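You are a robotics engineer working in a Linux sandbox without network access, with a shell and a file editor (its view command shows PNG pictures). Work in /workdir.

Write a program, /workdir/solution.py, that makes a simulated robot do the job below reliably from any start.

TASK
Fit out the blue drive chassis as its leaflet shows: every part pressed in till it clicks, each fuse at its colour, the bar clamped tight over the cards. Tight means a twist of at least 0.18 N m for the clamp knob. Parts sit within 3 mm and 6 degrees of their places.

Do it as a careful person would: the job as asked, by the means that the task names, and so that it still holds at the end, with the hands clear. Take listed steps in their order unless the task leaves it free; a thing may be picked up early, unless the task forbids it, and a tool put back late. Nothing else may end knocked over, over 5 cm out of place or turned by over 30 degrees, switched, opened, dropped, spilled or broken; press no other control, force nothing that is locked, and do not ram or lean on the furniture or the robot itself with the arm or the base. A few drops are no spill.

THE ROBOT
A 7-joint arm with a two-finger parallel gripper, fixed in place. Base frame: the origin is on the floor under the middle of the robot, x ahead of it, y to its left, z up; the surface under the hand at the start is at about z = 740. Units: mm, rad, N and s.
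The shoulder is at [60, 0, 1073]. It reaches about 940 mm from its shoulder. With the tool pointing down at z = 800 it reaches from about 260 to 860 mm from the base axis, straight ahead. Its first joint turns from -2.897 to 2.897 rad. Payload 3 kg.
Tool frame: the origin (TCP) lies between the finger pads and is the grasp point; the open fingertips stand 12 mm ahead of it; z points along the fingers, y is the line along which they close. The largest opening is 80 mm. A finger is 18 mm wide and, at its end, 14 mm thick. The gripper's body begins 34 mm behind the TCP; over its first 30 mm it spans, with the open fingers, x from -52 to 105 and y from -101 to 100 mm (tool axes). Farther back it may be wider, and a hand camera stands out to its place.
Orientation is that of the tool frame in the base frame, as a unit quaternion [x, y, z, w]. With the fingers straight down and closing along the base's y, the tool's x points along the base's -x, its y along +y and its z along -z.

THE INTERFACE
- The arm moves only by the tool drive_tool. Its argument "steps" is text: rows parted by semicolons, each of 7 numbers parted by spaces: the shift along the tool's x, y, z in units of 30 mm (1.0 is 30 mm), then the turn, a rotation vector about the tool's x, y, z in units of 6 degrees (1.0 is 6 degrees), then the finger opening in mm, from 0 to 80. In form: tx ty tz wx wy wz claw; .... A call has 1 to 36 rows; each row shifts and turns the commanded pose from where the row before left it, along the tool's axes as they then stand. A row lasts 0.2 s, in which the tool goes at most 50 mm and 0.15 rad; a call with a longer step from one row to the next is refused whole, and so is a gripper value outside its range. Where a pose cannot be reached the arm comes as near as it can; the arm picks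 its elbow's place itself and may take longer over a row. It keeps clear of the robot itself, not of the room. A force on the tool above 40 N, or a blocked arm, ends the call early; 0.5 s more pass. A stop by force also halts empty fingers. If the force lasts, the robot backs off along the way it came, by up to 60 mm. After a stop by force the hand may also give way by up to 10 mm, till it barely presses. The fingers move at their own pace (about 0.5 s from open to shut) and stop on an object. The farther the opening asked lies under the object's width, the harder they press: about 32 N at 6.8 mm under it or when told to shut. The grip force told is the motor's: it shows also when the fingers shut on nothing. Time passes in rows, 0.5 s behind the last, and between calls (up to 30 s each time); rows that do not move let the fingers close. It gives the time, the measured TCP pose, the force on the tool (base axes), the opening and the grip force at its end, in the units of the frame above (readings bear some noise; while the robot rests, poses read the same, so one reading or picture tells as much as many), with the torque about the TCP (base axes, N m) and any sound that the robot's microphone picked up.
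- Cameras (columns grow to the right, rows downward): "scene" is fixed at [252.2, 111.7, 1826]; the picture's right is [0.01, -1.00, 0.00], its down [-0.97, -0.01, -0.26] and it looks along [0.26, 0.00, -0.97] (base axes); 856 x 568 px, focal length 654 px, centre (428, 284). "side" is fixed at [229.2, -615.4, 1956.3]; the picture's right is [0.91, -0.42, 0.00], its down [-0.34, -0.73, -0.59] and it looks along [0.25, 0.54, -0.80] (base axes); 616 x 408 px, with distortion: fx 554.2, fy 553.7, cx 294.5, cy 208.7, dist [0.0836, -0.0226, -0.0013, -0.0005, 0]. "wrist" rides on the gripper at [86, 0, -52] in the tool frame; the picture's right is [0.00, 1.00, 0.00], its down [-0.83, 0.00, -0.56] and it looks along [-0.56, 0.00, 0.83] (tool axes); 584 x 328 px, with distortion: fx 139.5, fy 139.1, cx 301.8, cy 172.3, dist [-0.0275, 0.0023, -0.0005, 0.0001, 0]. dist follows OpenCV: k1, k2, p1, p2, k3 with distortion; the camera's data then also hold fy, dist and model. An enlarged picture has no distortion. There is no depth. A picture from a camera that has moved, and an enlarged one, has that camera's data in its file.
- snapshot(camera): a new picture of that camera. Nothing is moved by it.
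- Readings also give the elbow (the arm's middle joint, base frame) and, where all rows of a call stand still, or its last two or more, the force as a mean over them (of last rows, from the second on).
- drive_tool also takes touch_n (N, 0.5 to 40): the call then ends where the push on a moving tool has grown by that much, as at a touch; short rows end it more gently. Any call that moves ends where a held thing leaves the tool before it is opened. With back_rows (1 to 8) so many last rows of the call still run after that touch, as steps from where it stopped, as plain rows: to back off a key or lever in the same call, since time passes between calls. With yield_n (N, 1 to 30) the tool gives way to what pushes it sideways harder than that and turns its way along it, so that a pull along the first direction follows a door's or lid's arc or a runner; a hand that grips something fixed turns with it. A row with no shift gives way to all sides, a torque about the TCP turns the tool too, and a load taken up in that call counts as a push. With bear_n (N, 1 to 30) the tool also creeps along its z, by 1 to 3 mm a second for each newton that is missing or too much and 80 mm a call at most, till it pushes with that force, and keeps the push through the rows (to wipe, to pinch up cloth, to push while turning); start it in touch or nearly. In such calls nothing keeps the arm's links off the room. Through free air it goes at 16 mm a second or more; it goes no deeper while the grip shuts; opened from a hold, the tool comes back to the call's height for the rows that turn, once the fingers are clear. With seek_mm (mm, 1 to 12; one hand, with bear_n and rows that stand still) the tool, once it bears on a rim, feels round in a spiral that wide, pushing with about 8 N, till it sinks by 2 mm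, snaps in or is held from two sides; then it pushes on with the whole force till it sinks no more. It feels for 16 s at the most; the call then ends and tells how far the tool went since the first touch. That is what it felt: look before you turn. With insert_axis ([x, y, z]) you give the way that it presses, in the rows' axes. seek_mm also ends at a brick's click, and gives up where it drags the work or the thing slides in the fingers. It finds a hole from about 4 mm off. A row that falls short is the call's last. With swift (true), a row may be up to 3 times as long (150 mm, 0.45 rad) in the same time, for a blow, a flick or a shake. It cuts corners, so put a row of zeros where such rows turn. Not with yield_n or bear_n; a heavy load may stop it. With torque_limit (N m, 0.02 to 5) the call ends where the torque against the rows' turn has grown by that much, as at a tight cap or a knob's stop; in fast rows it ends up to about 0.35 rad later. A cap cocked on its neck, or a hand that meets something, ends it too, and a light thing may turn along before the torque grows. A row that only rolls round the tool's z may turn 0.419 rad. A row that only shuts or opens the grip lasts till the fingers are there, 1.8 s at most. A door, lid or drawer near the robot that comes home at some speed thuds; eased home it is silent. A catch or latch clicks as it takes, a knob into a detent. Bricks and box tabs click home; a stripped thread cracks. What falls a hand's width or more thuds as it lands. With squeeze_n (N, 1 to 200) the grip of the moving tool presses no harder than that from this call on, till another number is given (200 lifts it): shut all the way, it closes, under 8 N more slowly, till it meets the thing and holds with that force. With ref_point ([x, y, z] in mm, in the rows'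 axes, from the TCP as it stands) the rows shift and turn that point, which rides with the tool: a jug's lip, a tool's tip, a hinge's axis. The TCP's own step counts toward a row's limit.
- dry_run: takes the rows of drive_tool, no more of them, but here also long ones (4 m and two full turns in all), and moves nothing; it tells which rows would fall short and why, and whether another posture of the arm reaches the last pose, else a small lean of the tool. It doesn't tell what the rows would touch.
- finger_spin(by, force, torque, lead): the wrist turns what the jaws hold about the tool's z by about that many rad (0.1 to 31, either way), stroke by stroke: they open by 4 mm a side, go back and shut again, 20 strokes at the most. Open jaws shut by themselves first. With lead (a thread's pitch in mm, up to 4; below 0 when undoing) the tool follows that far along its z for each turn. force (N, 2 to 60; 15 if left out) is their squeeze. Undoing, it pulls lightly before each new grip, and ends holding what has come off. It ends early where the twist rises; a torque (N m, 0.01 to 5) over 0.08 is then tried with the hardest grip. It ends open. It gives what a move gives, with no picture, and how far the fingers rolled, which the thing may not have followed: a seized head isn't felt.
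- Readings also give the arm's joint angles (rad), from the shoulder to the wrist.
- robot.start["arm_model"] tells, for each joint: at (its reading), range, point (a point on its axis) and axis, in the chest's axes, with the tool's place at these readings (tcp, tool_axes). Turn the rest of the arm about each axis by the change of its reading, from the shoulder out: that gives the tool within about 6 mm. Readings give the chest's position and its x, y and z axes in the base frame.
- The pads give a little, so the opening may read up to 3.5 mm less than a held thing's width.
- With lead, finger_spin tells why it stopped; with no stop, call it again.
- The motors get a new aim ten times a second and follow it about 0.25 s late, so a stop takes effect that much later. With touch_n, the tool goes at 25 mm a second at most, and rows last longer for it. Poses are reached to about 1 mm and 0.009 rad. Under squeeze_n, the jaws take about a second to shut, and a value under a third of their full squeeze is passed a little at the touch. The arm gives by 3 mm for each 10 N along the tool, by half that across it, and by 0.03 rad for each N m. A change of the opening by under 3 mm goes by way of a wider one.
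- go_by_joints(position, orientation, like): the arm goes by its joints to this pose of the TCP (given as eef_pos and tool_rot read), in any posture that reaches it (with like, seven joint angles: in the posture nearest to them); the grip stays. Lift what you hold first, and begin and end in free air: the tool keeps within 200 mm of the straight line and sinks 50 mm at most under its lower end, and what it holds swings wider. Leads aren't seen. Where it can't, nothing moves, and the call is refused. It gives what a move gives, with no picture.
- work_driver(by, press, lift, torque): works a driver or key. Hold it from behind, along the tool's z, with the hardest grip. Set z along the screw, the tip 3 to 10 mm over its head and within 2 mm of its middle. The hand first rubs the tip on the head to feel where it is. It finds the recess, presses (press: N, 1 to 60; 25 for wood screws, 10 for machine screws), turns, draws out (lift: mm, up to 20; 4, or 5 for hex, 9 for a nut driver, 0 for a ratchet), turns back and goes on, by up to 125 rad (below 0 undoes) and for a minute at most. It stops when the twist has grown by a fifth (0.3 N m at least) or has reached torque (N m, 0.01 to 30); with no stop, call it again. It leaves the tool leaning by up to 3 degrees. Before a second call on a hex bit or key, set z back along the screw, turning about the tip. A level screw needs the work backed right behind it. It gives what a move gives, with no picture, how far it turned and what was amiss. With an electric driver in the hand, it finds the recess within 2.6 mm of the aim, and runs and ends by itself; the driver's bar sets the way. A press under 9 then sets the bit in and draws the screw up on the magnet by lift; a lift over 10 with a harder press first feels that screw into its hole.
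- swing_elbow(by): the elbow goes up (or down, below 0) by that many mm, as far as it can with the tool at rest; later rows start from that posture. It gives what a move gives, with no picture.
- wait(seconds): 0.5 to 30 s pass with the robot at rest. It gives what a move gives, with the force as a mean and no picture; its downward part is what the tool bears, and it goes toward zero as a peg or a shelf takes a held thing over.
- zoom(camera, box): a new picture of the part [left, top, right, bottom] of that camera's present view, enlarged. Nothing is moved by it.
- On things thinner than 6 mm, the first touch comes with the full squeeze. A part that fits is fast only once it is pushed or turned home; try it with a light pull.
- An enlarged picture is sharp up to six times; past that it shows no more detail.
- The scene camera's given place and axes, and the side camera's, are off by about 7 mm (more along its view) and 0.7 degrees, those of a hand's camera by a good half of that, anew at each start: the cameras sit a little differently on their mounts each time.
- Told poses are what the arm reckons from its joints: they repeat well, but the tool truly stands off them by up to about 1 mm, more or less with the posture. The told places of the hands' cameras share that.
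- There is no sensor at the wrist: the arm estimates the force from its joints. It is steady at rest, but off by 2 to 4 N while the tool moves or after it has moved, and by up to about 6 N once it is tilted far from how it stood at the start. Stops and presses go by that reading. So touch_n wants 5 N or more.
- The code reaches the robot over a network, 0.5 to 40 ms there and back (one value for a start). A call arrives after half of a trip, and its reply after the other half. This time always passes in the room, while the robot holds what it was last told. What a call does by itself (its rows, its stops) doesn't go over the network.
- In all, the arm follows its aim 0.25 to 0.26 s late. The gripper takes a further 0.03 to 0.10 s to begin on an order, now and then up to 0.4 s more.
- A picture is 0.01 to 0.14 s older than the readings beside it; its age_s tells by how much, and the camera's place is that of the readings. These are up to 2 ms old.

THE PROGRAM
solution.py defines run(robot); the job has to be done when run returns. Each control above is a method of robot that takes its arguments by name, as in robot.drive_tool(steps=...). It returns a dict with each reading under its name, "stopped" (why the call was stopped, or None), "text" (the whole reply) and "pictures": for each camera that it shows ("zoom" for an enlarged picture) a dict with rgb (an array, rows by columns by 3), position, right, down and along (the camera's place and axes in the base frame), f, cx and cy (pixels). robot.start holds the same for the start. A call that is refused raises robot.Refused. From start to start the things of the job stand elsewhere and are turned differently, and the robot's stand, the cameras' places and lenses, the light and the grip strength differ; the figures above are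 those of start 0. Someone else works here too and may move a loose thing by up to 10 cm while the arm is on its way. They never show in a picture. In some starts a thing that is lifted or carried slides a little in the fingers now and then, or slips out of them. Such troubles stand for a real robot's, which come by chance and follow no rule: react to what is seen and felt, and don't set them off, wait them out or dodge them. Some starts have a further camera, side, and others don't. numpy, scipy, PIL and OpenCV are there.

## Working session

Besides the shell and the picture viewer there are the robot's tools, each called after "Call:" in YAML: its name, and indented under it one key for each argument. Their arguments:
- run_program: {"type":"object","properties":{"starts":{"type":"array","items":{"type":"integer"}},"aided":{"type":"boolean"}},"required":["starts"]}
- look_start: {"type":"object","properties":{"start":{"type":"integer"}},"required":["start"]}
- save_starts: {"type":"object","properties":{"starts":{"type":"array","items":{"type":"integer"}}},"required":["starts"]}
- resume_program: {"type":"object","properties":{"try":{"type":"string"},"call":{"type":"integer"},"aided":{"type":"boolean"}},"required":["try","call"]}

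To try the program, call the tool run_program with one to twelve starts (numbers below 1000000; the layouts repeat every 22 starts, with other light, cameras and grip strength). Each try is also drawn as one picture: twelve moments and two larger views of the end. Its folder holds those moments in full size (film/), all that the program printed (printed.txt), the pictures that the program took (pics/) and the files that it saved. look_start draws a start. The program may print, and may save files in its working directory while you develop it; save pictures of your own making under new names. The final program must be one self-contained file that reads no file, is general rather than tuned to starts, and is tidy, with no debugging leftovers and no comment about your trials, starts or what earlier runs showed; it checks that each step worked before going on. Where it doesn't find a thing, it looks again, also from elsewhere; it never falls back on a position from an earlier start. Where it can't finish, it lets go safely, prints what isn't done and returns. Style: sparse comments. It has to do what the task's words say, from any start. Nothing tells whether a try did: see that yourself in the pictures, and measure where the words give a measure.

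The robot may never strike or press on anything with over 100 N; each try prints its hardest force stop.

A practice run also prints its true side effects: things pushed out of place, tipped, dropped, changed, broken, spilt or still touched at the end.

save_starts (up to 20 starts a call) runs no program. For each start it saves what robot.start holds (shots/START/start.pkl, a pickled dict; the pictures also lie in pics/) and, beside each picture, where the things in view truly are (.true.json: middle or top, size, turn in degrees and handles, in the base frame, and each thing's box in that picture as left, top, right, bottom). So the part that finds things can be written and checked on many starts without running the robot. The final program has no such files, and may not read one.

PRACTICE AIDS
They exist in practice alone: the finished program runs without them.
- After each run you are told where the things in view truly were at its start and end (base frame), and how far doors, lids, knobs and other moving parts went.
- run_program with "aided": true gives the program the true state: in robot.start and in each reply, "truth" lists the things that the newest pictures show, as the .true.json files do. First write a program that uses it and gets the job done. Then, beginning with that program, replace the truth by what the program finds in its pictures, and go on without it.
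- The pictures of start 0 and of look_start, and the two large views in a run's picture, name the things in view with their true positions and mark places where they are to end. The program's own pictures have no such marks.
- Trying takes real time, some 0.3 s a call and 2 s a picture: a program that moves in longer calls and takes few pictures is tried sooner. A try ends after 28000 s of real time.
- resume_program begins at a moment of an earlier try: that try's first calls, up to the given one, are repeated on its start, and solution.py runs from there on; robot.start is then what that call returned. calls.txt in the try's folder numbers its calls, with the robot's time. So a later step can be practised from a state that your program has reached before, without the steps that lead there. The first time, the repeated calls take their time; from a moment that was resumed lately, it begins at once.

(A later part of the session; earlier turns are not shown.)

```bash
cd /workdir; cat src/90_job.py
```

```text
# ---------------------------------------------------------------- the job

class Job:
    TURNS, PATIENCE = (-45, -30, -20, -10, 10, 20, 30), 18

    def __init__(self, robot):
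        self.cell = Cell(robot)
        self.arm, self.scene = self.cell.arm, self.cell.scene
        self.finder, self.planner, self.hand = Finder(self.cell), Planner(self.cell), Hand(self.cell)
        self.done, self.shunned, self.caught, self.wary = {}, [], [], True

    def to_do(self, kinds):
        return [i for i, (kind, _) in enumerate(SEATS) if kind in kinds and i not in self.done]

    def choose(self, kind, seat):
        """The plan for the next part to take, and that part; it may be one that is in the way."""
        loose = [part for part in self.scene.loose()
                 if not any(wanted is part.kind and other is not seat and sits_in(wanted, part.T, other) for wanted, other in SEATS)]
        blocking = [part for part in loose
                    if min(solid.outside(apply(part.T, part.kind.skin)).min() for solid in kind.shape.placed(seat)) < 2]
        parts = blocking or sorted((part for part in loose if part.kind is kind), key=lambda part: lean(part.T))
        best = None
        for turns, part in product(((0,), self.TURNS), parts):
            if best is None or best[0].cost > (3 if turns == (0,) else 46):
                plan = self.planner.plan(part, seat if part.kind is kind else None, turns, self.shunned)
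                best = (plan, part) if plan and (best is None or plan.cost < best[0].cost) else best
        for part, other in product(parts, loose):
            if best is None and other not in parts and norm(other.middle - part.middle) < 110:
                plan = self.planner.plan(other, None, (0,), self.shunned)
                best = plan and (plan, other)
        return best

    def fetch(self, part, plan):
        """Takes a part. The first time that it looks other than expected, it goes back to be examined anew."""
        note("plan", part.kind.name, part.middle, "cost", plan.cost, "home", plan.home, "tilt", steepness(plan.pick), "opening", plan.opening, plan.grasp[:3, 3])  #dbg
        self.shunned.append(plan.pick)
        self.hand.take(part, plan)
        clarity = self.hand.lift(part)
        if clarity is None:
            self.loosen(part)
            raise Trouble(f"the {part.kind.name} did not come free")
        if clarity < .47 and self.wary:
            self.wary, part.merit = False, 0
            self.hand.set_down(part, self.hand.way_back(part))
            raise Trouble(f"the {part.kind.name} did not sit in the fingers as expected")
        self.shunned.pop()

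    def loosen(self, part):
        """Works a fuse whose blades are caught in the tray into a slot, or over. Each try counts against the part."""
        kind, bumps, slid = part.kind, self.arm.bumps, False
        self.caught += [kind] * 3
        while kind in FUSES and self.caught.count(kind) < self.PATIENCE:
            self.finder.find_again(part)
            self.scene.find_tray_again()
            part = next(iter(self.scene.loose(kind)), None)
            if part is None or lean(part.T) > 80 or abs(part.solids[0].corners[:, 2].min() - TRAY_TOP) > 4:
                return
            note("REL", untwist(inv(self.scene.place_of("tray")) @ part.T) * (1, 1, 1, 57, 57, 57), lean(part.T))  #dbg
            if lean(part.T) < 15 and apply(inv(self.scene.place_of("tray")), part.middle)[0] > SLOT_X + 2:
                self.hand.slide_along(part)
                slid = True
            elif slid:
                return
            else:
                self.hand.tip_over(part)
            self.caught.append(kind)
            self.scene.doubt(part)
            self.arm.bumps, part.merit = bumps, 0

    def deliver(self, part, seat):
        """Carries the held part to its seat, or to a rest, and lets go; tells whether it went into the seat."""
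        pushes = 0
        for attempt in range(6):
            plan = self.planner.place(part, seat, Grasps(part.grasp[None], np.array([self.arm.width + .6]), np.zeros(1)))
            place = plan.place if plan else self.hand.way_back(part)
            note("deliver", plan and plan.cost, plan and plan.home, place[:3, 3], lean(place), steepness(place @ part.grasp))  #dbg
            self.cell.travel(self.hand.hover(part, place))
            picture, _, change = self.hand.inspect(part)
            if change > 3 and attempt < 4:
                continue
            place = self.corrected(place, picture, part)
            if not (plan and plan.home):
                self.hand.set_down(part, place)
                return False
            if self.hand.push_in(part, place):
                self.hand.let_go()
                return True
            self.arm.nudge((part.kind.sink + 5) * Z, 8)
            pushes += 1
            if pushes == 2:
                break
        part.merit = 0
        raise Trouble(f"the {part.kind.name} did not go in")

    def corrected(self, place, picture, held):
        """A place on a fixture, as the picture has that fixture; this also takes out the arm's error in this posture."""
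        foot = place[:3, 3] * (1, 1, 0) + 6 * Z
        for name, (shape, T) in self.scene.fixtures.items():
            if shape in (CHASSIS, TRAY, RACK) and any(solid.outside(foot) < 0 for solid in shape.placed(T)):
                mark, found = self.scene.sight_fixture(name, picture, held)
                note(name, untwist(inv(T) @ found) * (1, 1, 1, 57, 57, 57), mark)  #dbg
                if mark > .3:
                    if shape is not CHASSIS and norm((found - T)[:2, 3]) > 2:
                        self.scene.fixtures[name] = (shape, T @ twist(untwist(inv(T) @ found) * (1, 1, 0, 0, 0, 1)))
                    return found @ inv(T) @ place
        return place

    def fasten(self, part, seat):
        """Makes a part fast that sits in its seat; tells whether that worked."""
        if part.kind is BAR:
            return (part.T - seat)[2, 3] < 2.5
        if part.kind is KNOB:
            tight = self.hand.tighten(seat, *self.planner.stroke(part, seat))
            return tight and self.hand.sees_at(part, seat, 1.5)
        return self.hand.press(seat) and (self.arm.snapped or self.hand.sees_at(part, seat, 2))

    def recover(self):
        """After a trouble, sets a held part down, or notes a lost one as such."""
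        for _ in range(2):
            with suppress(Trouble):
                if self.cell.holds():
                    self.deliver(self.cell.load, None)
        with suppress(Trouble):
            if self.cell.holds():
                self.hand.feel_down(-self.arm.aim[2, 3] * Z, 8)
                self.hand.let_go()
        if self.cell.load is not None:
            T = self.arm.tool @ inv(self.cell.load.grasp)
            fall = apply(T, self.cell.load.kind.shape.corners)[:, 2].min() - self.scene.ground().under(T[:3, 3])
            self.hand.release(shift(z=-max(fall, 0)) @ T)

    def fill(self, kind, seat):
        """Gets a part of the kind into the seat and makes it fast; returns it, or None."""
        self.wary, stuck = True, False
        for _ in range(14):
            if self.arm.bumps > 3:
                raise Trouble("the arm keeps meeting something that it has not seen")
            if self.caught.count(kind) >= self.PATIENCE:
                break
            if self.arm.reading["time_s"] > 2700: raise RuntimeError("too long")  #dbg
            try:
                self.finder.refresh(kind, seat)
                part = next((part for part in self.scene.loose(kind) if sits_in(kind, part.T, seat)), None)
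                if part is None or stuck and kind is not KNOB:
                    plan, part = self.choose(kind, seat) or (None, None)
                    if part is None:
                        return None
                    self.fetch(part, plan)
                    stuck = False
                    if not self.deliver(part, seat if part.kind is kind else None):
                        continue
                    if kind in CLICKING and self.arm.snapped:
                        return part
                    if kind not in CLICKING and not self.hand.sees_at(part, seat, 2.5 if kind is BAR else 10):
                        continue
                    part.T = seat
                stuck = True
                self.scene.doubt(part)
                if self.fasten(part, seat):
                    return part
            except Trouble as trouble:
                print(f"At {self.arm.reading['time_s']:.0f} s {trouble}.")
                note("TROUBLE", trouble)  #dbg
                self.recover()
        return None

    def complete(self, i):
        part = self.fill(*SEATS[i])
        if part:
            part.T, part.fitted, part.doubted = SEATS[i][1], True, False
            self.done[i] = part
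            note("DONE", part.kind.name, time.process_time())  #dbg

    def mend(self):
        """After a part was heard to pop out, presses all of them home again."""
        self.arm.popped = False
        for i, part in list(self.done.items()):
            with suppress(Trouble):
                if part.kind in CLICKING and (part.kind not in CARDS or self.to_do([BAR])) and not self.hand.press(part.T):
                    self.done.pop(i).fitted = False
                    self.scene.doubt(part)
                    self.complete(i)

    def work(self):
        self.cell.find_chassis()
        self.finder.take_stock()
        for stage, needs in ((CLICKING, []), ([BAR], CARDS), ([KNOB], [BAR])):
            for i in 2 * self.to_do(stage):
                if i not in self.done and not self.to_do(needs):
                    self.complete(i)
                for _ in range(3):
                    if self.arm.popped:
                        self.mend()

    def withdraw(self):
        self.recover()
        with suppress(Trouble):
            self.cell.travel(shift(-170, 0, 260) @ DOWN)


def run(robot):
    job = Job(robot)
    try:
        job.work()
    except Trouble as trouble:
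        print(f"Stopped: {trouble}.")
    except Exception: traceback.print_exc()  #dbg
    job.withdraw()
    left = ", ".join(SEATS[i][0].name for i in job.to_do(CLICKING + [BAR, KNOB]))
    print(f"Not fitted: {left}." if left else "The chassis is fitted out.")
    pickle.dump(dict(frame=job.arm.frame, lens=job.arm.lens, mount=job.arm.mount, shots=SHOTS, inhand=INHAND, clutter=job.scene.clutter[::4, ::4], fix={k: v[1] for k, v in job.scene.fixtures.items()}, parts=[(p.kind.name, p.T, p.merit) for p in job.scene.parts]), open("state.pkl", "wb"))  #dbg
    print("cpu", round(time.process_time()), "MB", resource.getrusage(0).ru_maxrss // 1000)  #dbg
    open("log.txt", "w").write("\n".join(LOG))  #dbg
```

```bash
cd /workdir; cat src/80_hand.py
```

```text
# ---------------------------------------------------------------- handling parts

class Hand:
    """Takes a part, keeps an eye on how it sits in the fingers, and makes it fast."""

    def __init__(self, cell):
        self.cell, self.arm, self.scene = cell, cell.arm, cell.scene
        self.origin, self.unseen = None, []

    def feel_down(self, way, force=12.):
        """Moves till something is met, and tells how much of the way is left."""
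        arm = self.arm
        goal, before = arm.aim[:3, 3] + way, arm.force
        for _ in range(3):
            stopped = arm.nudge(goal - arm.aim[:3, 3], 5, touch_n=force)
            self.cell.check_load()
            if not stopped or norm(arm.force - before) > 5:
                break
        return unit(way) @ (goal - arm.tool[:3, 3])

    def sight(self, part):
        """The part as a picture from just above shows it; raises if it is no longer there."""
        picture = self.arm.photograph(part.middle, 2 if part.kind is BAR else 3.5)
        shape, others, upward = part.kind.shape, self.scene.around(part.middle, part), part.T[2, :3] ** 2
        spread = np.r_[1.5 - 1.2 * upward, .015 + .025 * upward]
        tries = [fit(shape, T, [picture], spread, (2, 1.2, .8, .6), others)[0]
                 for T in (part.T, slide_onto(shape, part.T, picture, 5, others))]
        marks = [support(shape, T, picture, others) for T in tries]
        best = int(marks[1].sum() > 1.2 * marks[0].sum())
        note("sight", picture.number, part.kind.name, untwist(inv(part.T) @ tries[best]) * (1, 1, 1, 57, 57, 57), len(marks[best]), marks[best].mean())  #dbg
        if len(marks[best]) < 30:
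            return part.T
        if marks[best].mean() > .4 and norm(apply(tries[best], part.kind.middle) - part.middle) < 3.5:
            return tries[best]
        if any(norm(part.middle - point) < 1.5 for point in self.unseen):
            return part.T
        self.unseen.append(part.middle)
        self.scene.doubt(part)
        raise Trouble(f"the {part.kind.name} is no longer where it was")

    def take(self, part, plan):
        arm, up = self.arm, approach(plan.pick)
        tips = apply(plan.pick, finger_skin(round(plan.opening)))[:, 2].min()
        rise = up * max(4, (part.levels.max() + 3 - tips) / up[2])
        self.cell.travel(shift(*rise + 14 * Z) @ plan.pick, plan.opening)
        lying = inv(part.T) @ plan.pick
        pick = self.sight(part) @ lying
        self.scene.doubt(part)
        arm.move(shift(*rise) @ pick)
        arm.settle(shift(*rise) @ pick, within=.4 if plan.opening < plan.span + 8 else .8)
        arrived = self.feel_down(-rise) < 3
        if arrived:
            arm.grip(0)
        askew = spans(part, plan.pick[None])[0]
        jammed = askew > plan.span + 2 and plan.span + 1 <= arm.width < askew + 3
        if not (arrived and (jammed or -2.4 < arm.width - plan.span < 1)):
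            arm.grip(max(plan.opening, arm.width + 3.3 * arrived))
            arm.nudge(rise + 10 * Z, 8)
            part.merit = 0
            raise Trouble(f"the fingers did not get hold of the {part.kind.name}")
        part.grasp = (lying if jammed else plan.grasp) @ twist(untwist(inv(pick) @ arm.tool) * (1, 0, 1, 0, 1, 0))
        self.cell.load, self.origin = part, arm.tool

    def lift(self, part):
        """Lifts a part just taken and tells how clearly it then shows in the fingers; None if it does not come free."""
        arm, height = self.arm, part.kind.sink + 12
        lifted, pocketed = shift(z=height) @ arm.aim, self.scene.in_tray(part, 1)
        stuck = arm.move(lifted, 8, touch_n=20)
        self.cell.check_load()
        if not stuck:
            self.cell.follow([lifted] * 2)
            picture, clarity, _ = self.inspect(part)
            if not (pocketed and self.scene.tray_came_up(picture, part, height)):
                return clarity
        self.feel_down((self.origin - arm.aim)[:3, 3], 15)
        self.let_go()
        return None

    def slide_along(self, fuse):
        """Squeezes a fuse that is stuck in the tray towards the slots, with one finger outside the tray's end."""
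        arm, tray, ground = self.arm, self.scene.place_of("tray"), self.scene.ground(fuse)
        x, y, _ = apply(inv(tray), fuse.middle)
        span = x + (fuse.kind.size[0] + TRAY_LENGTH) / 2
        tools = [tray @ shift((span - TRAY_LENGTH) / 2 + .6, y, TRAY_TOP + 10) @ turn(Y, -9) @ turn(Z, yaw) @ DOWN for yaw in (90, -90)]
        for tool in tools:
            if span < 75 and ground.finger_room(tool[None], 80)[0] >= 0 and self.cell.can_hold(tool, ground) is not None:
                up = -32 * tool[:3, 2]
                self.cell.travel(shift(*up) @ tool, min(80, span + 10))
                arm.settle(shift(*up) @ tool, within=.6)
                if self.feel_down(-up) < 3:
                    arm.grip(0)
                    for _ in range(10):
                        if arm.width < span - (x - SLOT_X) or arm.drive([arm.aim] * 8):
                            break
                    arm.photograph(fuse.middle, 2.2)  #dbg
                    arm.grip(arm.width + 8)
                arm.nudge(up, 7)
                return

    def tip_over(self, fuse):
        """Tips a fuse on the tray over its bottom edge. The fingertips roll on the tray and so hold that down."""
        arm, (length, width, height), ground, T = self.arm, fuse.kind.size, self.scene.ground(fuse), fuse.T
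        if T[:2, 0] @ (self.scene.place_of("tray") - T)[:2, 3] < 0:
            T = T @ turn(Z, 180)
        edge = shift(*apply(T, (length / 2, 0, -height))[:2], TRAY_TOP - 4) @ turn(Z, heading(T[:3, 1]) - 90)
        arcs = [[edge @ turn(Y, angle) @ shift(-8, 0, 12) @ turn(Z, yaw) @ DOWN for angle in range(12, 52, 3)] for yaw in (0, 180)]
        arc = max((list(takewhile(lambda tool: self.cell.can_hold(shift(z=4) @ tool, ground) is not None, arc)) for arc in arcs), key=len)
        for _ in range(2 if len(arc) > 6 else 0):
            self.cell.travel(shift(z=35) @ arc[0], width + 6)
            if self.feel_down(-30 * Z) > 3:
                break
            arm.move(arc[0], 1)
            arm.grip(0)
            arm.drive([*arc, arc[-1]])
            arm.photograph(fuse.middle, 2.6)  #dbg
            arm.grip(width + 6)
            arm.nudge(35 * Z, 7)
            fuse.T = edge @ shift(z=4) @ turn(Y, max(lean(T) + 40, 70)) @ shift(-length / 2, 0, height)

    def inspect(self, part):
        """Measures how the part sits in the fingers. Returns the picture, how clear it is, and the change."""
        kind, corners = part.kind, part.kind.shape.corners
        picture = self.arm.photograph(apply(self.arm.tool @ inv(part.grasp), corners.mean(0)), 2.6 if kind in SMALL_PARTS else 1.7)
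        if kind is BAR:
            return picture, 1, 0
        merit, T = held_pose(kind, part.grasp, picture)
        change = norm(apply(T, corners) - apply(picture.tool @ inv(part.grasp), corners), axis=1).max()
        note("in hand", picture.number, kind.name, untwist(inv(picture.tool) @ T @ part.grasp) * (1, 1, 1, 57, 57, 57), "merit", merit, "moved", change)  #dbg
        INHAND.append((picture.number, kind.name, T))  #dbg
        if merit < .25:
            return picture, merit, 0
        part.grasp = inv(T) @ picture.tool
        return picture, merit, change

    def release(self, T):
        """Notes that the held part is now loose, at about this pose."""
        part, self.cell.load = self.cell.load, None
        part.T, part.grasp = T, None
        self.scene.doubt(part)

    def let_go(self, by=3.4):
        """Opens the fingers and draws them off the part."""
        arm, part = self.arm, self.cell.load
        self.release(arm.tool @ inv(part.grasp))
        arm.grip(arm.width + by)
        tips = apply(arm.tool, finger_skin(round(arm.opening)))[:, 2].min()
        arm.nudge(approach(arm.tool) * max(6, part.levels.max() + 8 - tips), 6)

    def way_back(self, part):
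        """The pose in which the held part goes back to where it was taken."""
        T = self.origin @ inv(part.grasp)
        return shift(z=max(0, part.levels.min() - apply(T, part.kind.shape.corners)[:, 2].min())) @ T

    def set_down(self, part, place):
        """Lowers a part and lets go. An upright one goes along its own axis and feels sideways for its pocket."""
        arm, upright = self.arm, lean(place) < 16
        above = (part.kind.sink + 2) * (place[:3, 2] if upright else Z)
        for aside in (0, -2.5, 2.5, -5, 5) if upright else (0,):
            over = shift(*above) @ place @ shift(y=aside) @ part.grasp
            arm.nudge((over - arm.aim)[2, 3] * Z)
            arm.move(over)
            arm.settle(over, apply(inv(part.grasp), -part.kind.size[2] * Z), .5)
            if self.feel_down(-above - .8 * Z, 8) < 4:
                break
            note("missed pocket", aside)  #dbg
        room = self.scene.ground().finger_room(shift(z=1) @ arm.tool[None], arm.width + 3)[0]
        self.let_go(3.4 + np.clip(room, 0, 8))

    def hover(self, part, place):
        """A tool pose over the place, in which the held part and the fingers are clear."""
        tools = np.array([shift(z=part.kind.sink + height) @ place @ part.grasp for height in range(12, 43, 6)])
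        return tools[np.argmax(self.scene.ground().finger_room(tools, self.arm.width) >= 3)]

    def push_in(self, part, seat):
        """Lowers the part into its seat as far as the fingers can take it; tells whether it went in."""
        arm, kind = self.arm, part.kind
        goal, enough, force = {BLOCK: (7, 8.4, 12), BAR: (0, 11, 10), KNOB: (4, 9.5, 8)}.get(kind, (-4, 0, 18))
        over, foot = shift(z=kind.sink + 2) @ seat @ part.grasp, apply(inv(part.grasp), kind.shape.corners[:, 2].min() * Z)
        drop = (over - arm.aim)[2, 3] * Z
        arm.snapped = False
        arm.move(shift(*-drop) @ over)
        arm.settle(shift(*-drop) @ over, foot, .5)
        if self.feel_down(drop) < 2:
            arm.settle(over, foot, degrees=.25 if kind is BAR else .5)
            self.feel_down((goal - kind.sink - 2) * Z, force)
        height = (arm.tool @ inv(part.grasp) - seat)[2, 3]
        note("pushed to", height, arm.snapped)  #dbg
        if not arm.snapped and height > enough:
            axis = [round(float(v), 4) for v in -arm.aim[2, :3]]
            arm.drive([arm.aim] * 2, bear_n=25 if force > 12 else 10, seek_mm=3, insert_axis=axis)
            arm.aim = arm.tool
            self.cell.check_load()
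            height = (arm.tool @ inv(part.grasp) - seat)[2, 3]
            note("sought to", height, arm.snapped)  #dbg
        return arm.snapped or height < max(enough, 4)

    def sees_at(self, part, seat, heights):
        """Whether a picture from here shows the part in its seat, within this range of heights."""
        kind, others = part.kind, self.scene.around(seat[:3, 3], part)
        picture = self.arm.photograph(apply(seat, kind.middle), 2 if kind is BAR else 3.5)
        tries = [fit(kind.shape, shift(z=height) @ seat, [picture], (.5, .5, 1.5, .015, .015, .015), (2, 1.2, .8, .6), others)[0]
                 for height in (0, 3.5, 7)]
        merit, T = max(((close_merit(kind, T, picture, others), T) for T in tries), key=lambda found: found[0])
        note("seen", picture.number, kind.name, untwist(inv(seat) @ T) * (1, 1, 1, 57, 57, 57), merit)  #dbg
        INHAND.append((picture.number, kind.name, T))  #dbg
        return merit > .45 and sits_in(kind, T, seat, heights)

    def press(self, seat):
        """Presses on a part's top with shut fingers till it clicks; tells whether it is then at its level."""
        arm, over = self.arm, shift(*seat[:3, 3] + 25 * Z) @ DOWN
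        arm.snapped = False
        for force in (15, 25, 35):
            self.cell.travel(over, 0)
            arm.settle(over, within=.6)
            height = self.feel_down(-(13 + .3 * force) * Z, force) - .3 * force
            note("pressed", height, arm.snapped)  #dbg
            arm.nudge(20 * Z, 10)
            if arm.snapped:
                return True
        return -5 < height < 2.5

    def tighten(self, seat, hold, sweep):
        """Turns a knob down its stud in strokes; tells whether it ended tight.

        The jaws are the torque limiter. They ride over the knob's corners at 0.25 to 0.35 N m,
        which shows in their opening.
        """
        arm, slips = self.arm, 0

        def tool(angle, height=0.):
            return seat @ shift(z=height) @ turn(Z, -angle) @ hold

        def arc(first, last, sinking):
            return [tool(angle, -sinking * angle / sweep) for angle in np.linspace(first, last, abs(last - first) // 8 + 2)]

        self.cell.travel(tool(0, 24), KNOB_OPENING)
        arm.settle(tool(0, 24), within=.5)
        if self.feel_down(-24 * Z) > 3:
            raise Trouble("the fingers did not get round the knob")
        for _ in range(3000 // sweep):
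            widths, arm.opening = [], 0
            for first, last in ((0, sweep - 30), (sweep - 30, sweep - 15), (sweep - 15, sweep)):
                stopped = arm.drive(arc(first, last, 1), squeeze_n=26)
                widths.append(arm.width)
                if stopped:
                    break
            note("stroke", widths, arm.reading["ft_torque"], stopped)  #dbg
            slips = slips + 1 if np.ptp(widths) > .9 else 0
            arm.grip(KNOB_OPENING, squeeze_n=200)
            if slips == 2 or stopped or min(widths) < 22:
                break
            self.cell.follow(arc(sweep, 0, 0))
        arm.nudge(24 * Z, 8)
        return slips == 2
```

```bash
cd /workdir; cat src/70_planner.py
```

```text
# ---------------------------------------------------------------- choosing grasps and places

STEEPEST, DETOUR, KNOB_OPENING = 56, 9., 37
PROUD = {BLOCK: 7.5, KNOB: 5.5}


@dataclass
class Grasps:
    """Tool poses in a part's frame, the width that each must span, and the risk in each."""
    poses: np.ndarray
    widths: np.ndarray
    risks: np.ndarray

    def __getitem__(self, which):
        return Grasps(self.poses[which], self.widths[which], self.risks[which])

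    def thinned(self):
        """The indices of a few of the best grasps from each direction."""
        families = {}
        for i in np.argsort(self.risks):
            families.setdefault(tuple(self.poses[i, :3, :3].round(2).ravel()), []).append(i)
        return np.array([i for members in families.values() for i in members[:7:3]][:600])


def fouls_hand(kind, span, grasps):
    across, along, ahead = np.moveaxis(apply(inv(grasps), kind.skin[::2]), -1, 0)
    fingers = (abs(across) < 10) & (abs(along) > span / 2 + .5) & (ahead < 13)
    return (fingers | (abs(across) < 25) & (ahead < -30)).any(1)


@lru_cache(None)
def grasps_of(kind):
    """All the ways to have both pads on the body and nothing else against the hand."""
    pad = grid(-8, 9, -5, 11, 1).reshape(-1, 3)[:, (0, 2, 1)]
    offsets = np.array([shift(x, 0, z) for x in range(-10, 11, 2) for z in range(-22, 3)])
    holds = np.concatenate([turn(Y, angle) @ DOWN @ offsets for angle in range(-180, 180, 5)])
    x, _, z = np.moveaxis(apply(holds, pad).astype(np.float32), -1, 0)
    (length, width, height), overall = kind.size, -kind.shape.corners[:, 2].min()
    sides = [(shift(*kind.middle), 9 if kind.round else length, height, width, 0)]
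    if not kind.round and kind is not BAR:
        sides.append((shift(*kind.middle) @ turn(Z, 90), width, height, length, 2.5))
    if kind in SMALL_PARTS and not kind.round:
        sides.append((shift(z=-overall / 2) @ turn(X, 90), length, width, overall, 5))
    rows = []
    for side, (frame, breadth, depth, span, risk) in enumerate(sides):
        touching = (abs(x) <= breadth / 2) & (abs(z) <= depth / 2)
        area = touching.sum(1) + 1e-3
        risks = risk + 2 * np.maximum(min(200, .9 * area.max()) / area - 1, 0)
        risks += .2 * abs((x * touching).sum(1) / area) + .02 * abs(holds[:, 0, 3])
        firm = (area > 35) & ((side < 2) | (np.hypot(abs(x) - 5, z).min(1) < .8))
        poses, risks = frame @ holds[firm], risks[firm]
        clear = ~in_batches(partial(fouls_hand, kind, span), poses)
        rows += [(turn(Z, yaw) @ poses[clear] @ turn(Z, roll), np.full(clear.sum(), span), risks[clear])
                 for yaw in range(0, 180 if kind.round else 1, 36) for roll in (0, 180)]
    return Grasps(*(np.concatenate(column) for column in zip(*rows)))


def spans(part, tools):
    """How wide the fingers have to be to pass the body."""
    x, y, z = np.moveaxis(apply(inv(tools) @ part.T, part.kind.shape.solids[0].skin(5)), -1, 0)
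    return 2 * (abs(y) * ((abs(x) < 12) & (z < 15))).max(-1)


def steepness(tools):
    return 180 - lean(tools)


def approach(tool):
    """The way up and out of a grasp, between the pads."""
    return unit(Z - tool[2, 1] * tool[:3, 1])


@dataclass
class Plan:
    """Place is the part's pose where it is let go; pick is the tool's pose where it is taken."""
    cost: float
    index: int
    place: np.ndarray
    home: bool
    grasp: np.ndarray = None
    pick: np.ndarray = None
    span: float = 0.
    opening: float = 0.


class Planner:
    """Finds the safest way to a seat: straight there, or by way of a rest for a better grasp."""

    def __init__(self, cell):
        self.cell, self.scene = cell, cell.scene
        self.least = {}

    def hazard(self, ground, tools, openings, care=1.):
        """For each tool pose, the risk of touching something or falling short, and the fingers' spare room."""
        slack = self.cell.arm.linkage.slack(self.cell.arm.frame @ tools)
        room, risk = np.full(len(tools), -1), np.full(len(tools), np.inf)
        for opening in np.unique(openings.round()):
            same = (openings.round() == opening) & (slack > 3)
            room[same] = ground.finger_room(tools[same], opening)
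        palm = ground.palm_room(tools[room >= 0])
        risk[room >= 0] = np.where(palm < 1, np.inf, np.interp(palm, Ground.MARGINS, (0, 12, 6, 3, 1.2, .4, 0)))
        risk += care * np.interp(room, Ground.MARGINS, (7, 4, 2, 1.2, .5, .2, 0)) + np.interp(slack, (3, 10, 30), (4, 1, 0))
        return risk, room

    def free_spots(self, ground, near):
        room = cv2.distanceTransform((ground.height < 1).astype(np.uint8), cv2.DIST_L2, 3)
        points = grid(-330, -140, -300, 300, 10).reshape(-1, 3)
        merit = np.minimum(room.take(ground.cells(points)), 110) - .06 * norm(points - near, axis=1)
        for _ in range(3):
            spot = points[merit.argmax()]
            merit[norm(points - spot, axis=1) < 70] = -np.inf
            yield spot

    def holders(self, part):
        """Empty places that keep a part upright, as poses of its body's bottom."""
        tray, rack = self.scene.place_of("tray"), self.scene.place_of("rack")
        places = []
        if part.kind in FUSES and tray is not None:
            places = [tray @ shift(x, y, TRAY_TOP) for x, y in TRAY_POCKETS]
        if part.kind in CARDS and rack is not None:
            places = [rack @ shift(0, k * RACK_PITCH, RACK_CARD_TOP - part.kind.size[2]) for k in range(-2, 3)]
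        others = [solid for other in self.scene.parts if other is not part for solid in other.solids]
        return [T for T in places if all(solid.outside(T[:3, 3]) > 12 for solid in others)]

    def rests(self, part, ground):
        """Poses in which to set a part down for another grasp, and what each costs."""
        kind, rests = part.kind, []
        for holder, yaw in product(self.holders(part), (0, 180)):
            for angle in (0, 5, -5, 9, -9, 13, -13) if kind in FUSES else (0,):
                T = holder @ turn(Z, yaw) @ shift(z=.08 * abs(angle)) @ turn(X, angle) @ shift(z=kind.size[2])
                rests.append((T, DETOUR + (angle / 8) ** 2))
        ways = [(Z, 1 if kind.steady else 5, kind.steady), (-Z, 6, 0)]
        ways += [(up, 3.5, 12) for up in (Y, -Y)] + [(up, 4, 6) for up in (X, -X)]
        spots = list(self.free_spots(ground, part.middle))
        for up, detours, slack in [] if kind in CARDS and rests else ways:
            leans = [(X, 0)] + [(axis, share * slack) for axis in (X, Y) for share in (-1, -.5, .5, 1) if slack]
            for axis, angle in leans:
                T = turn(axis, angle) @ upright_on(up) @ shift(*-kind.middle)
                T = shift(z=-apply(T, kind.shape.corners)[:, 2].min()) @ T
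                cost = detours * DETOUR + 2.5 * (angle / (slack or 1)) ** 2
                rests += [(shift(*spot) @ turn(Z, yaw) @ T, cost + .3 * rank)
                          for rank, spot in enumerate(spots) for yaw in range(0, 360, 30)]
        return (np.array(column) for column in zip(*rests))

    def can_right(self, kind, T, ground):
        """Whether the hand would have room for the steep grasp that stands the part up from this pose."""
        tool = shift(*apply(T, kind.middle) * (1, 1, 0) + 17 * Z) @ turn(Z, heading(T[:3, 2])) @ turn(Y, 46) @ DOWN
        return abs(T[2, 2]) > .8 or (ground.hand_room(shift(z=6) @ tool[None], 40)[0] >= 3
                                     and self.cell.can_hold(tool, ground) is not None)

    def pair(self, kind, grasps, places, costs, ground, home, usable, bound=99.):
        """The best of the grasps with the best of the places, if they cost less than the bound."""
        raised = shift(z=PROUD.get(kind, 4.) if home else 0) @ places
        tilts = np.degrees(np.arccos(np.clip(-places[:, 2, :3] @ grasps.poses[:, :3, 2].T, -1, 1)))
        i, j = np.nonzero(tilts < STEEPEST)
        palms = apply(grasps.poses, PALM.corners[:40])
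        above = np.einsum("nk,npk->np", raised[i, 2, :3], palms[j]).min(1) + raised[i, 2, 3] > 1
        i, j = i[above], j[above]
        floors = costs[i] + grasps.risks[j] + (tilts[i, j] / (10 if home else 35)) ** 2
        order, best = np.argsort(floors)[:30000], None
        for first in range(0, len(order), 600):
            batch = order[first:first + 600]
            if floors[batch[0]] > bound:
                break
            tools = raised[i[batch]] @ grasps.poses[j[batch]]
            totals = floors[batch] + self.hazard(ground, tools, grasps.widths[j[batch]] + 2.4, .4 if home else 1)[0]
            totals += abs(np.arctan2(tools[:, 1, 0], -tools[:, 0, 0])) / (1 if home else 7)
            for k in np.argsort(totals)[:60]:
                place, index = places[i[batch[k]]], j[batch[k]]
                if totals[k] < bound and usable(index) and self.cell.can_hold(tools[k], ground) is not None:
                    if self.can_right(kind, place, ground):
                        best, bound = Plan(totals[k], index, place, home, grasps.poses[index]), totals[k]
        return best

    def homeward(self, kind, seat, grasps, ground, usable):
        """The best way into the seat; its cost is counted from that of the ideal grasp."""
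        period = 36 if kind.round else 180 if kind.symmetric else 360
        seats = np.array([seat @ turn(Z, yaw) for yaw in range(0, 360, period)])
        key = seat.tobytes()
        if key not in self.least:
            ideal = self.pair(kind, grasps_of(kind), seats[:1], np.zeros(1), ground, True, lambda index: True)
            self.least[key] = ideal.cost if ideal else 0
        return self.pair(kind, grasps, seats, np.full(len(seats), -self.least[key]), ground, True, usable)

    def place(self, part, seat, grasps, usable=lambda index: True):
        """The best of the grasps, and where to let go with it."""
        ground = self.scene.ground(part)
        plan = None if seat is None else self.homeward(part.kind, seat, grasps, ground, usable)
        if plan is None or plan.cost > DETOUR + grasps.risks.min():
            few = grasps.thinned()
            detour = self.pair(part.kind, grasps[few], *self.rests(part, ground), ground, False,
                               lambda index: usable(few[index]), plan.cost if plan else 99)
            if detour:
                plan, detour.index = detour, few[detour.index]
        return plan

    def stroke(self, knob, seat):
        """The hold on a knob at the start of a stroke, as upright as reach allows, and the stroke's angle."""
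        ground, yaws = self.scene.ground(knob), np.arange(150, -151, -6)
        for tilt in (0, 12, 20, 28, 36):
            level = 6 * np.cos(np.radians(tilt)) + 9 * np.sin(np.radians(tilt)) - 13
            holds = np.array([shift(z=level) @ turn(Z, yaw) @ turn(Y, -tilt) @ DOWN @ shift(z=-6) for yaw in yaws])
            risks, _ = self.hazard(ground, seat @ holds, np.full(len(yaws), KNOB_OPENING))
            joints = [self.cell.can_hold(tool, ground) for tool in shift(z=24) @ seat @ holds]
            risks += [np.inf if angles is None or abs(angles[6]) > 2.6 else .3 * abs(angles[6]) for angles in joints]
            for sweep in (156, 120, 96):
                worst = np.lib.stride_tricks.sliding_window_view(risks, sweep // 6 + 1).max(1)
                if worst.min() < 9:
                    note("stroke plan", tilt, sweep, yaws[worst.argmin()], worst.min())  #dbg
                    return holds[worst.argmin()], sweep
        raise Trouble("a knob was out of reach for turning")

    def plan(self, part, seat, turns=(0,), shunned=()):
        """How to take a part and where to let it go. The closing fingers may level it, or turn it by these angles."""
        ground = self.scene.ground(part)
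        up = np.eye(3)[abs(part.T[2, :3]).argmax()]
        levelling = swing(part.T[:3, :3] @ up * np.sign(part.T[2, :3] @ up), Z)
        if part.kind in FUSES and self.scene.in_tray(part, 4) and norm(levelling) > .17:
            # Set fully upright, a fuse that has sunk into a pocket would be wedged there.
            levelling = .07 * unit(levelling)
        rows = []
        for nudge in [np.radians(angle) * Z for angle in turns] + [levelling] * int(norm(levelling) > .03):
            nudged, grasps = shift(*part.middle) @ spin(nudge) @ shift(*-part.middle) @ part.T, grasps_of(part.kind)
            grasps = grasps[grasps.poses[:, :3, 2] @ nudged[2, :3] < -np.cos(np.radians(STEEPEST))]
            grasps = grasps[ground.under(apply(nudged @ grasps.poses, 12 * Z)) < apply(nudged @ grasps.poses, 12 * Z)[:, 2]]
            tools = nudged @ grasps.poses
            widths = in_batches(partial(spans, part), tools) if nudge.any() else grasps.widths
            risks, room = self.hazard(ground, tools, widths + 3)
            risks += grasps.risks + (steepness(tools) / 35) ** 2 + 12 * norm(nudge) + 15 * abs(tools[:, 2, 1])
            for tool in shunned:
                risks += 8 * (abs(tools - tool)[:, :3, :3].max((1, 2)) < .2) * (norm((tools - tool)[:, :3, 3], axis=1) < 12)
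            columns = grasps.poses, grasps.widths, risks, tools, widths + 3 + np.clip(room, 0, 9)
            rows.append([column[np.isfinite(risks)] for column in columns])
        *columns, tools, openings = (np.concatenate(column) for column in zip(*rows))

        @lru_cache(None)
        def usable(i):
            way_in = np.array([shift(*approach(tools[i]) * back) @ tools[i] for back in (6, 15, 30)])
            return ground.finger_room(way_in, openings[i]).min() >= 0 and self.cell.can_hold(tools[i], ground) is not None

        plan = self.place(part, seat, Grasps(*columns), usable) if len(tools) else None
        if plan:
            plan.pick, plan.span, plan.opening = tools[plan.index], columns[1][plan.index], openings[plan.index]
        return plan
```

```bash
cd /workdir; cat src/55_scene.py src/60_cell.py
```

```text
# ---------------------------------------------------------------- what is known of the table

def over_chassis(point):
    return CHASSIS.solids[2].outside(point * (1, 1, 0) + 6 * Z) < -2


class Scene:
    """Fixtures, parts and clutter. Until they have been seen, generous bounds stand for them."""

    def __init__(self):
        self.fixtures = {"chassis": (CHASSIS, np.eye(4)), "wall": (WALL, np.eye(4)),
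                         "leaflet": (LEAFLET, shift(100)), "other leaflet": (LEAFLET, shift(100, -690))}
        self.parts, self.pictures, self.blanks = [], [], []
        self.clutter = np.full(Ground.SIZE, 95, np.float32)
        self.grounds = {}

    def place_of(self, name):
        return self.fixtures[name][1] if name in self.fixtures else None

    def loose(self, kind=None):
        return [part for part in self.parts if not part.fitted and kind in (None, part.kind)]

    def doubt(self, part):
        """Notes that a part may have moved, which puts the pictures out of date."""
        part.doubted, self.pictures = True, []

    def solids(self, *without):
        things = [*self.fixtures.values(), *((p.kind.shape, p.T) for p in self.parts if p not in without and p.grasp is None)]
        return [solid for shape, T in things for solid in shape.placed(T)]

    def around(self, point, *without, radius=170):
        """The solids that may hide something at the point."""
        return [solid for solid in self.solids(*without) if solid.outside(point) < radius]

    def ground(self, *without):
        solids = self.solids(*without)
        key = (sum(solid.corners.sum() for solid in solids), len(solids), self.clutter.sum())
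        if key not in self.grounds:
            self.grounds = dict([*self.grounds.items()][-2:] + [(key, Ground(solids, self.clutter))])
        return self.grounds[key]

    def floors(self, kind, point):
        """The levels at which a part near the point may rest."""
        if over_chassis(point):
            highest = self.ground().under(point + grid(-12, 13, -12, 13, 6)).max()
            return list(np.arange(BOARD_TOP, max(highest, SOCKET_TOP) + 1, 5.3))
        floors = [0]
        for name, level in (("tray", TRAY_TOP), ("rack", RACK_TOP)):
            if name in self.fixtures:
                shape, T = self.fixtures[name]
                if shape.placed(T)[0].outside(point * (1, 1, 0) + 3 * Z) < 8:
                    floors += [level, max(level - (4 if kind is KNOB else kind.sink), 0)]
        return floors

    def in_tray(self, part, depth):
        """Whether a part reaches down so far into the tray."""
        tray, points = self.place_of("tray"), apply(part.T, part.kind.shape.corners)
        return tray is not None and TRAY.placed(tray)[0].outside(points).min() < -depth

    def overlap(self, part):
        """How deep a part's body would reach into something else."""
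        points = apply(part.T, part.kind.shape.solids[0].skin(5))
        return -min([points[:, 2].min()] + [solid.outside(points).min() for solid in self.around(part.middle, part, radius=40)])

    def in_sight(self, eyes, point):
        """For each eye, the share of a small disc round the point that it sees."""
        solids = self.around(point, *(part for part in self.parts if norm(part.middle - point) < 15))
        spots = point + np.column_stack([ring(0, 0, 8, 6), np.full(6, 3)])
        return np.mean([first_hit(solids, spot, np.reshape(eyes, (-1, 3)) - spot) > 1 for spot in spots], 0)

    def views(self, point, most, least_scale=0.):
        """The closest pictures that show a point from different sides."""
        pictures = [p for p in self.pictures if p.scale(point) >= least_scale and p.shows(point, 20)]
        pictures.sort(key=lambda p: -p.scale(point))
        chosen = []
        for picture, share in zip(pictures, self.in_sight([p.eye for p in pictures], point)):
            apart = all(norm(swing(unit(picture.eye - point), unit(other.eye - point))) > .22 for other in chosen)
            if apart and share > .3 and first_hit(picture.hand, picture.eye, (point - picture.eye)[None])[0] > 1:
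                chosen.append(picture)
        return chosen[:most]

    def settle_on(self, name, shape, guesses, least):
        """Places a fixture near the best of the guesses, if the pictures bear that out."""
        pictures, walls = self.pictures, CHASSIS.solids
        T = max(guesses, key=lambda T: agreement(shape, [T] * len(pictures), pictures, walls))
        T, poses = fit(shape, T, pictures, (4, 4, .5, .003, .003, .03), (4, 3, 2, 1.5, 1), walls)
        note(name, untwist(T) * (1, 1, 1, 57, 57, 57), agreement(shape, poses, pictures, walls))  #dbg
        if agreement(shape, poses, pictures, walls) > least:
            self.fixtures[name] = (shape, T)

    def find_fixtures(self):
        pictures, walls = self.pictures, CHASSIS.solids
        for name, shape, x, ys in (("leaflet", LEAFLET, 125, (-30, 30)), ("other leaflet", LEAFLET, 125, (-750, -690)),
                                   ("plates", PLATES, 0, (-540, -500))):
            seeing = [p for p in pictures if len(visible_edges(shape, shift(x, ys[1]), p, walls)[0]) > 60]
            guesses = [slide_onto(shape, shift(x, y), p, 35, walls) for p in seeing for y in ys]
            self.settle_on(name, shape, guesses + [shift(x, ys[1])], .45)
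        tray = spot_flat(TRAY, TRAY_TOP, pictures, grid(-260, 240, -520, 420, 2), range(0, 360, 3))
        self.settle_on("tray", TRAY, [tray], .4)

    def find_tray_again(self):
        if self.pictures and "tray" in self.fixtures:
            turned = [self.place_of("tray") @ turn(Z, yaw) for yaw in range(-6, 7, 3)]
            self.settle_on("tray", TRAY, [slide_onto(TRAY, T, p, 25, CHASSIS.solids) for T in turned for p in self.pictures[:3]], .4)

    def best_fit(self, shape, guesses, picture, held, spread=(1, 1, .6, .002, .002, .003), reaches=(2, 1.2, .8, .6)):
        """How well a close picture, taken with a part in the hand, shows a fixture near one of the guesses, and where."""
        others = held.kind.shape.placed(picture.tool @ inv(held.grasp))
        others += [solid for part in self.parts if part is not held for solid in part.solids]
        tries = [fit(shape, guess, [picture], spread, reaches, others)[0] for guess in guesses]
        return max(((agreement(shape, [T], [picture], others), T) for T in tries), key=lambda match: match[0])

    def sight_fixture(self, name, picture, held):
        shape, T = self.fixtures[name]
        guesses = [T @ shift(x, y) for x, y in product((0,) if shape is CHASSIS else (0, -3, 3), repeat=2)]
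        return self.best_fit(shape, guesses, picture, held)

    def tray_came_up(self, picture, held, height):
        """Whether the tray shows better hanging from a part that was lifted out of it than lying on the table."""
        foot = shift(*held.middle * (1, 1, 0) + TRAY_TOP * Z)
        guesses = [shift(z=height) @ foot @ spin(np.radians((a, b, 0))) @ inv(foot) @ self.place_of("tray")
                   for a, b in product(range(-9, 10, 3), repeat=2)]
        hanging, _ = self.best_fit(TRAY, guesses, picture, held, (2, 2, 3, .03, .03, .01), (4, 2.5, 1.5, .8))
        note("tray", hanging, self.sight_fixture("tray", picture, held)[0])  #dbg
        return hanging > max(.36, self.sight_fixture("tray", picture, held)[0])

    def spot_rack(self):
        """The rack's rough place, by its row of card handles."""
        pictures, area = self.pictures, grid(-400, 290, -520, 440, 2)
        depths = [depth_image(picture, self.solids()) for picture in pictures]
        handles = hull(pictures, [p.mask("red", "blue") for p in pictures], depths, area + 82 * Z)[0] ** 3

        def template(yaw, step):
            x, y, _ = np.moveaxis(grid(-90, 91, -90, 91, step) @ turn(Z, yaw)[:3, :3], -1, 0)
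            return (abs(x) < 20) * (abs(y) < 70) * (abs((y + 15) % RACK_PITCH - 15) < 6) - .3 * (abs(x) < 32) * (abs(y) < 80)

        return best_match(handles.astype(np.float32), template, area, range(-90, 90, 2))[1]

    def candidates(self, colour, near=None, radius=150):
        """Points at which a part of this colour may lie, the likeliest first."""
        area = grid(-420, 280, -520, 440, 3) if near is None else grid(-radius, radius, -radius, radius, 3) + near * (1, 1, 0)
        solids = self.solids()
        depths = [depth_image(picture, solids) for picture in self.pictures]
        found = blobs(colour, self.pictures, depths, area.astype(np.float32), range(4, 40 if near is None else 61, 7))
        leaflet = LEAFLET.placed(self.place_of("leaflet"))[0]

        def unlikely(point):
            return leaflet.outside(point) < 7 or any(norm(point - blank) < 15 for blank in self.blanks)

        found.sort(key=lambda blob: -blob[0] * (.3 if unlikely(blob[1]) else 1))
        return [point for _, point in found if min(solid.outside(point) for solid in solids) > -1]


# ---------------------------------------------------------------- getting about and looking

class Cell:
    """The arm in its surroundings: safe ways and good views."""

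    def __init__(self, robot):
        self.arm = Arm(robot)
        self.scene = Scene()
        self.load = None

    def can_hold(self, tool, ground, joints=None):
        """Joint angles at which the arm reaches the pose with its palm and links clear, or None."""
        joints = self.arm.linkage.solve(self.arm.frame @ tool, joints) if ground.clears_palm(tool) else None
        if joints is not None:
            back = inv(self.arm.frame)
            if all(ground.misses_ball(apply(back, centre), radius) for centre, radius in self.arm.linkage.balls(joints)):
                return joints
        return None

    def can_follow(self, path, ground):
        joints = self.arm.joints
        for tool in path:
            solved = self.can_hold(tool, ground, joints)
            if solved is None and norm((tool - self.arm.aim)[:3, 3]) > 60:
                return False
            joints = joints if solved is None else solved
        return True

    def routes(self, target, ground, width):
        """Clear ways to the target, the lowest and straightest first: the rows up, and the rest."""
        arm, start = self.arm, self.arm.aim
        load = None if self.load is None else apply(inv(self.load.grasp), self.load.kind.skin)
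        lowest, yaw = min(start[2, 3], target[2, 3]), arm.linkage.yaw_between(arm.joints, arm.frame @ start, arm.frame @ target)
        for detour, level in product((None, -40, -160), np.arange(lowest, max(lowest + 1, 360), 20)):
            first, last = (shift(z=max(0, level - T[2, 3])) @ T for T in (start, target))
            corners = [first, *(shift(min(0, detour - T[0, 3])) @ T for T in (first, last) if detour), last]
            legs = list(zip(corners, corners[1:], (0, yaw, 0) if detour else (yaw,)))
            swept = [T for a, b, about in legs for T in between(a, b, 20, 8, about)]
            if ground.hand_room(np.array([first] + swept), width, load).min() >= 12:
                cross = [T for a, b, about in legs for T in between(a, b, about=about)]
                sink = [last] + between(last, target, 30) if level > target[2, 3] + 1 else []
                yield between(start, first) if level > start[2, 3] + 1 else [], cross + sink

    def travel(self, target, opening=None):
        """Goes to the target, by way of free air if the shoulder has to be turned back."""
        self.cross(target, opening)
        if abs(self.arm.joints[2]) > 1.3:
            note("mirrored")  #dbg
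            self.cross(shift(-140, 0, 290) @ turn(Z, bearing(target)[1]) @ DOWN)
            self.arm.turn_shoulder()
            self.cross(target)

    def cross(self, target, opening=None):
        """Rises, crosses clear of everything and comes down to the target."""
        arm, ground = self.arm, self.scene.ground()
        opening = arm.opening if opening is None else opening
        fallback = None
        for rise, rest in islice(self.routes(target, ground, opening if self.load is None else arm.width), 0, None, 4):
            if self.can_follow((rise + rest)[::-2][::-1], ground):
                break
            fallback = fallback or (rise, rest)
        else:
            if fallback is None or self.can_hold(target, ground) is None:
                raise Trouble("there was no free way to a place")
            rise, rest = fallback
            note("fallback route")  #dbg
        if opening != arm.opening:
            self.follow(rise)
            rise, arm.opening = [], opening
        self.follow(rise + rise[-1:] + rest + [target] * 2)
        if 4 < arm.miss(target) < 20:
            arm.aim = arm.tool
            self.follow(between(arm.aim, target) + [target] * 2)
        if arm.miss(target) > 8:
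            arm.aim = arm.tool
            raise Trouble("the arm fell short of a place")
        arm.raise_elbow()

    def follow(self, path):
        stopped = self.arm.drive(path)
        self.check_load()
        if stopped:
            raise Trouble(f"the arm was {stopped}")
        self.arm.resync()

    def holds(self):
        return self.load is not None and self.arm.width > min(self.load.kind.size) - 4

    def check_load(self):
        if self.load is not None and not self.holds():
            raise Trouble(f"the {self.load.kind.name} slipped out of the fingers")

    def camera_pose(self, eye, rotation):
        tool = rotation.copy()
        tool[:3, 3] = eye - tool[:3, :3] @ self.arm.mount[:3, 3]
        return tool

    def viewpoints(self, point, distance, earlier, yaws):
        """Tool poses from which the hand camera sees the point, the best first."""
        ground, options = self.scene.ground(), []
        here, (_, yaw_now) = self.arm.aim[:3, 3], bearing(self.arm.aim)
        backs = np.array([(x, y, np.sin(elevation)) for elevation, count in ((1.54, 1), (1.26, 8), (1, 12), (.77, 12))
                          for x, y in ring(0, 0, np.cos(elevation), count)])
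        for back, share in zip(backs, self.scene.in_sight(point + distance * backs, point)):
            novelty = min([.6] + [norm(swing(back, unit(eye - point))) for eye in earlier])
            cost = -150 * share - 230 * novelty - 29 * np.arcsin(back[2])
            for yaw in yaws:
                upright = turn(Z, yaw) @ DOWN
                tilt = swing(upright[:3, :3] @ (-.31, 0, .95), -back)
                tilt *= max(0, 1 - .36 / norm(tilt))
                tool = self.camera_pose(point + distance * back, spin(tilt) @ upright)
                options.append((cost + 60 * norm(tilt) + .1 * abs(yaw - yaw_now) + .03 * norm(tool[:3, 3] - here), tool))
        for _, tool in sorted(options, key=lambda option: option[0]):
            if ground.hand_room(tool[None], 80)[0] >= 12 and self.can_hold(tool, ground) is not None:
                yield tool

    def look(self, point, distance=230, zoom=4, earlier=(), yaws=range(-90, 151, 30)):
        """A picture of the point, from another side than the earlier eyes."""
        for _, tool in zip(range(4), self.viewpoints(point, distance, earlier, yaws)):
            with suppress(Trouble):
                self.travel(tool, 80)
                self.scene.pictures.append(self.arm.photograph(point, zoom))
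                return self.scene.pictures[-1]
        return None

    def views(self, point, count=3, distance=230, zoom=4):
        """Close pictures of a point from several sides; takes those that are missing."""
        tried = []
        while len(tried) <= count:
            found = self.scene.views(point, count, 95 * zoom / distance)
            picture = len(found) < count and self.look(point, distance, zoom, tried + [p.eye for p in found])
            if not picture:
                break
            tried.append(picture.eye)
        return self.scene.views(point, count)

    def find_chassis(self):
        """Finds the chassis and calibrates the hand camera on it."""
        arm = self.arm
        level = grid(-200, 1100, -1100, 1100, 6, 755)
        pictures = [Picture(data) for data in arm.robot.start["pictures"].values()]
        _, rough = max((spot_chassis(p, level, range(-90, 91, 5)) for p in pictures), key=lambda match: match[0])
        arm.set_frame(rough @ shift(z=-15), arm.lens)
        views = [((-190, 0, 330), 0, 0 * X, 2.5), ((-70, -200, 250), 90, 0 * X, 4), ((-140, -80, 230), 0, 25 * X, 4),
                 ((-210, 0, 210), 0, -25 * Y, 4), ((-140, 80, 230), 0, -25 * X, 4), ((-100, 160, 250), -70, 0 * X, 4)]
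        pictures, pads = [], apply(inv(arm.mount), 9 * X)
        for eye, yaw, tilt, zoom in views:
            try:
                self.travel(self.camera_pose(eye, spin(np.radians(tilt)) @ turn(Z, yaw) @ DOWN), 80)
            except Trouble:
                continue
            picture = arm.photograph((-20, eye[1] / 6, 20), zoom)
            found = np.eye(4)
            if not pictures:
                score, found = spot_chassis(picture, grid(-250, 250, -300, 300, 2.5, 15), range(-12, 13))
                note("chassis", score, untwist(found))  #dbg
                found = found @ shift(z=-15)
            found = slide_onto(CHASSIS, found, picture, 12)
            found, _ = fit(CHASSIS, found, [picture], (5, 5, 5, .01, .01, .03), (4, 3, 2, 1.5))
            note("view", untwist(found) * (1, 1, 1, 57, 57, 57), support(CHASSIS, found, picture).mean())  #dbg
            picture.T = inv(found) @ picture.T
            pictures.append(picture)
            arm.set_frame(*calibrate(pictures, arm.frame, arm.lens, pads))
        if len(pictures) < 4 or agreement(CHASSIS, [np.eye(4)] * len(pictures), pictures) < .3:
            raise Trouble("the chassis was not found")
        arm.grip(20)
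        aside = finger_offset(arm.photograph(arm.tool[:3, 3], 2.6), arm.width)
        arm.set_frame(*calibrate(pictures, arm.frame, arm.lens @ shift(-aside), pads, pinned=True))
        note("frame", untwist(arm.frame) * (1, 1, 1, 57.3, 57.3, 57.3), "lens", untwist(arm.lens) * (1, 1, 1, 57, 57, 57), "aside", aside)  #dbg
        self.scene.pictures = pictures
```

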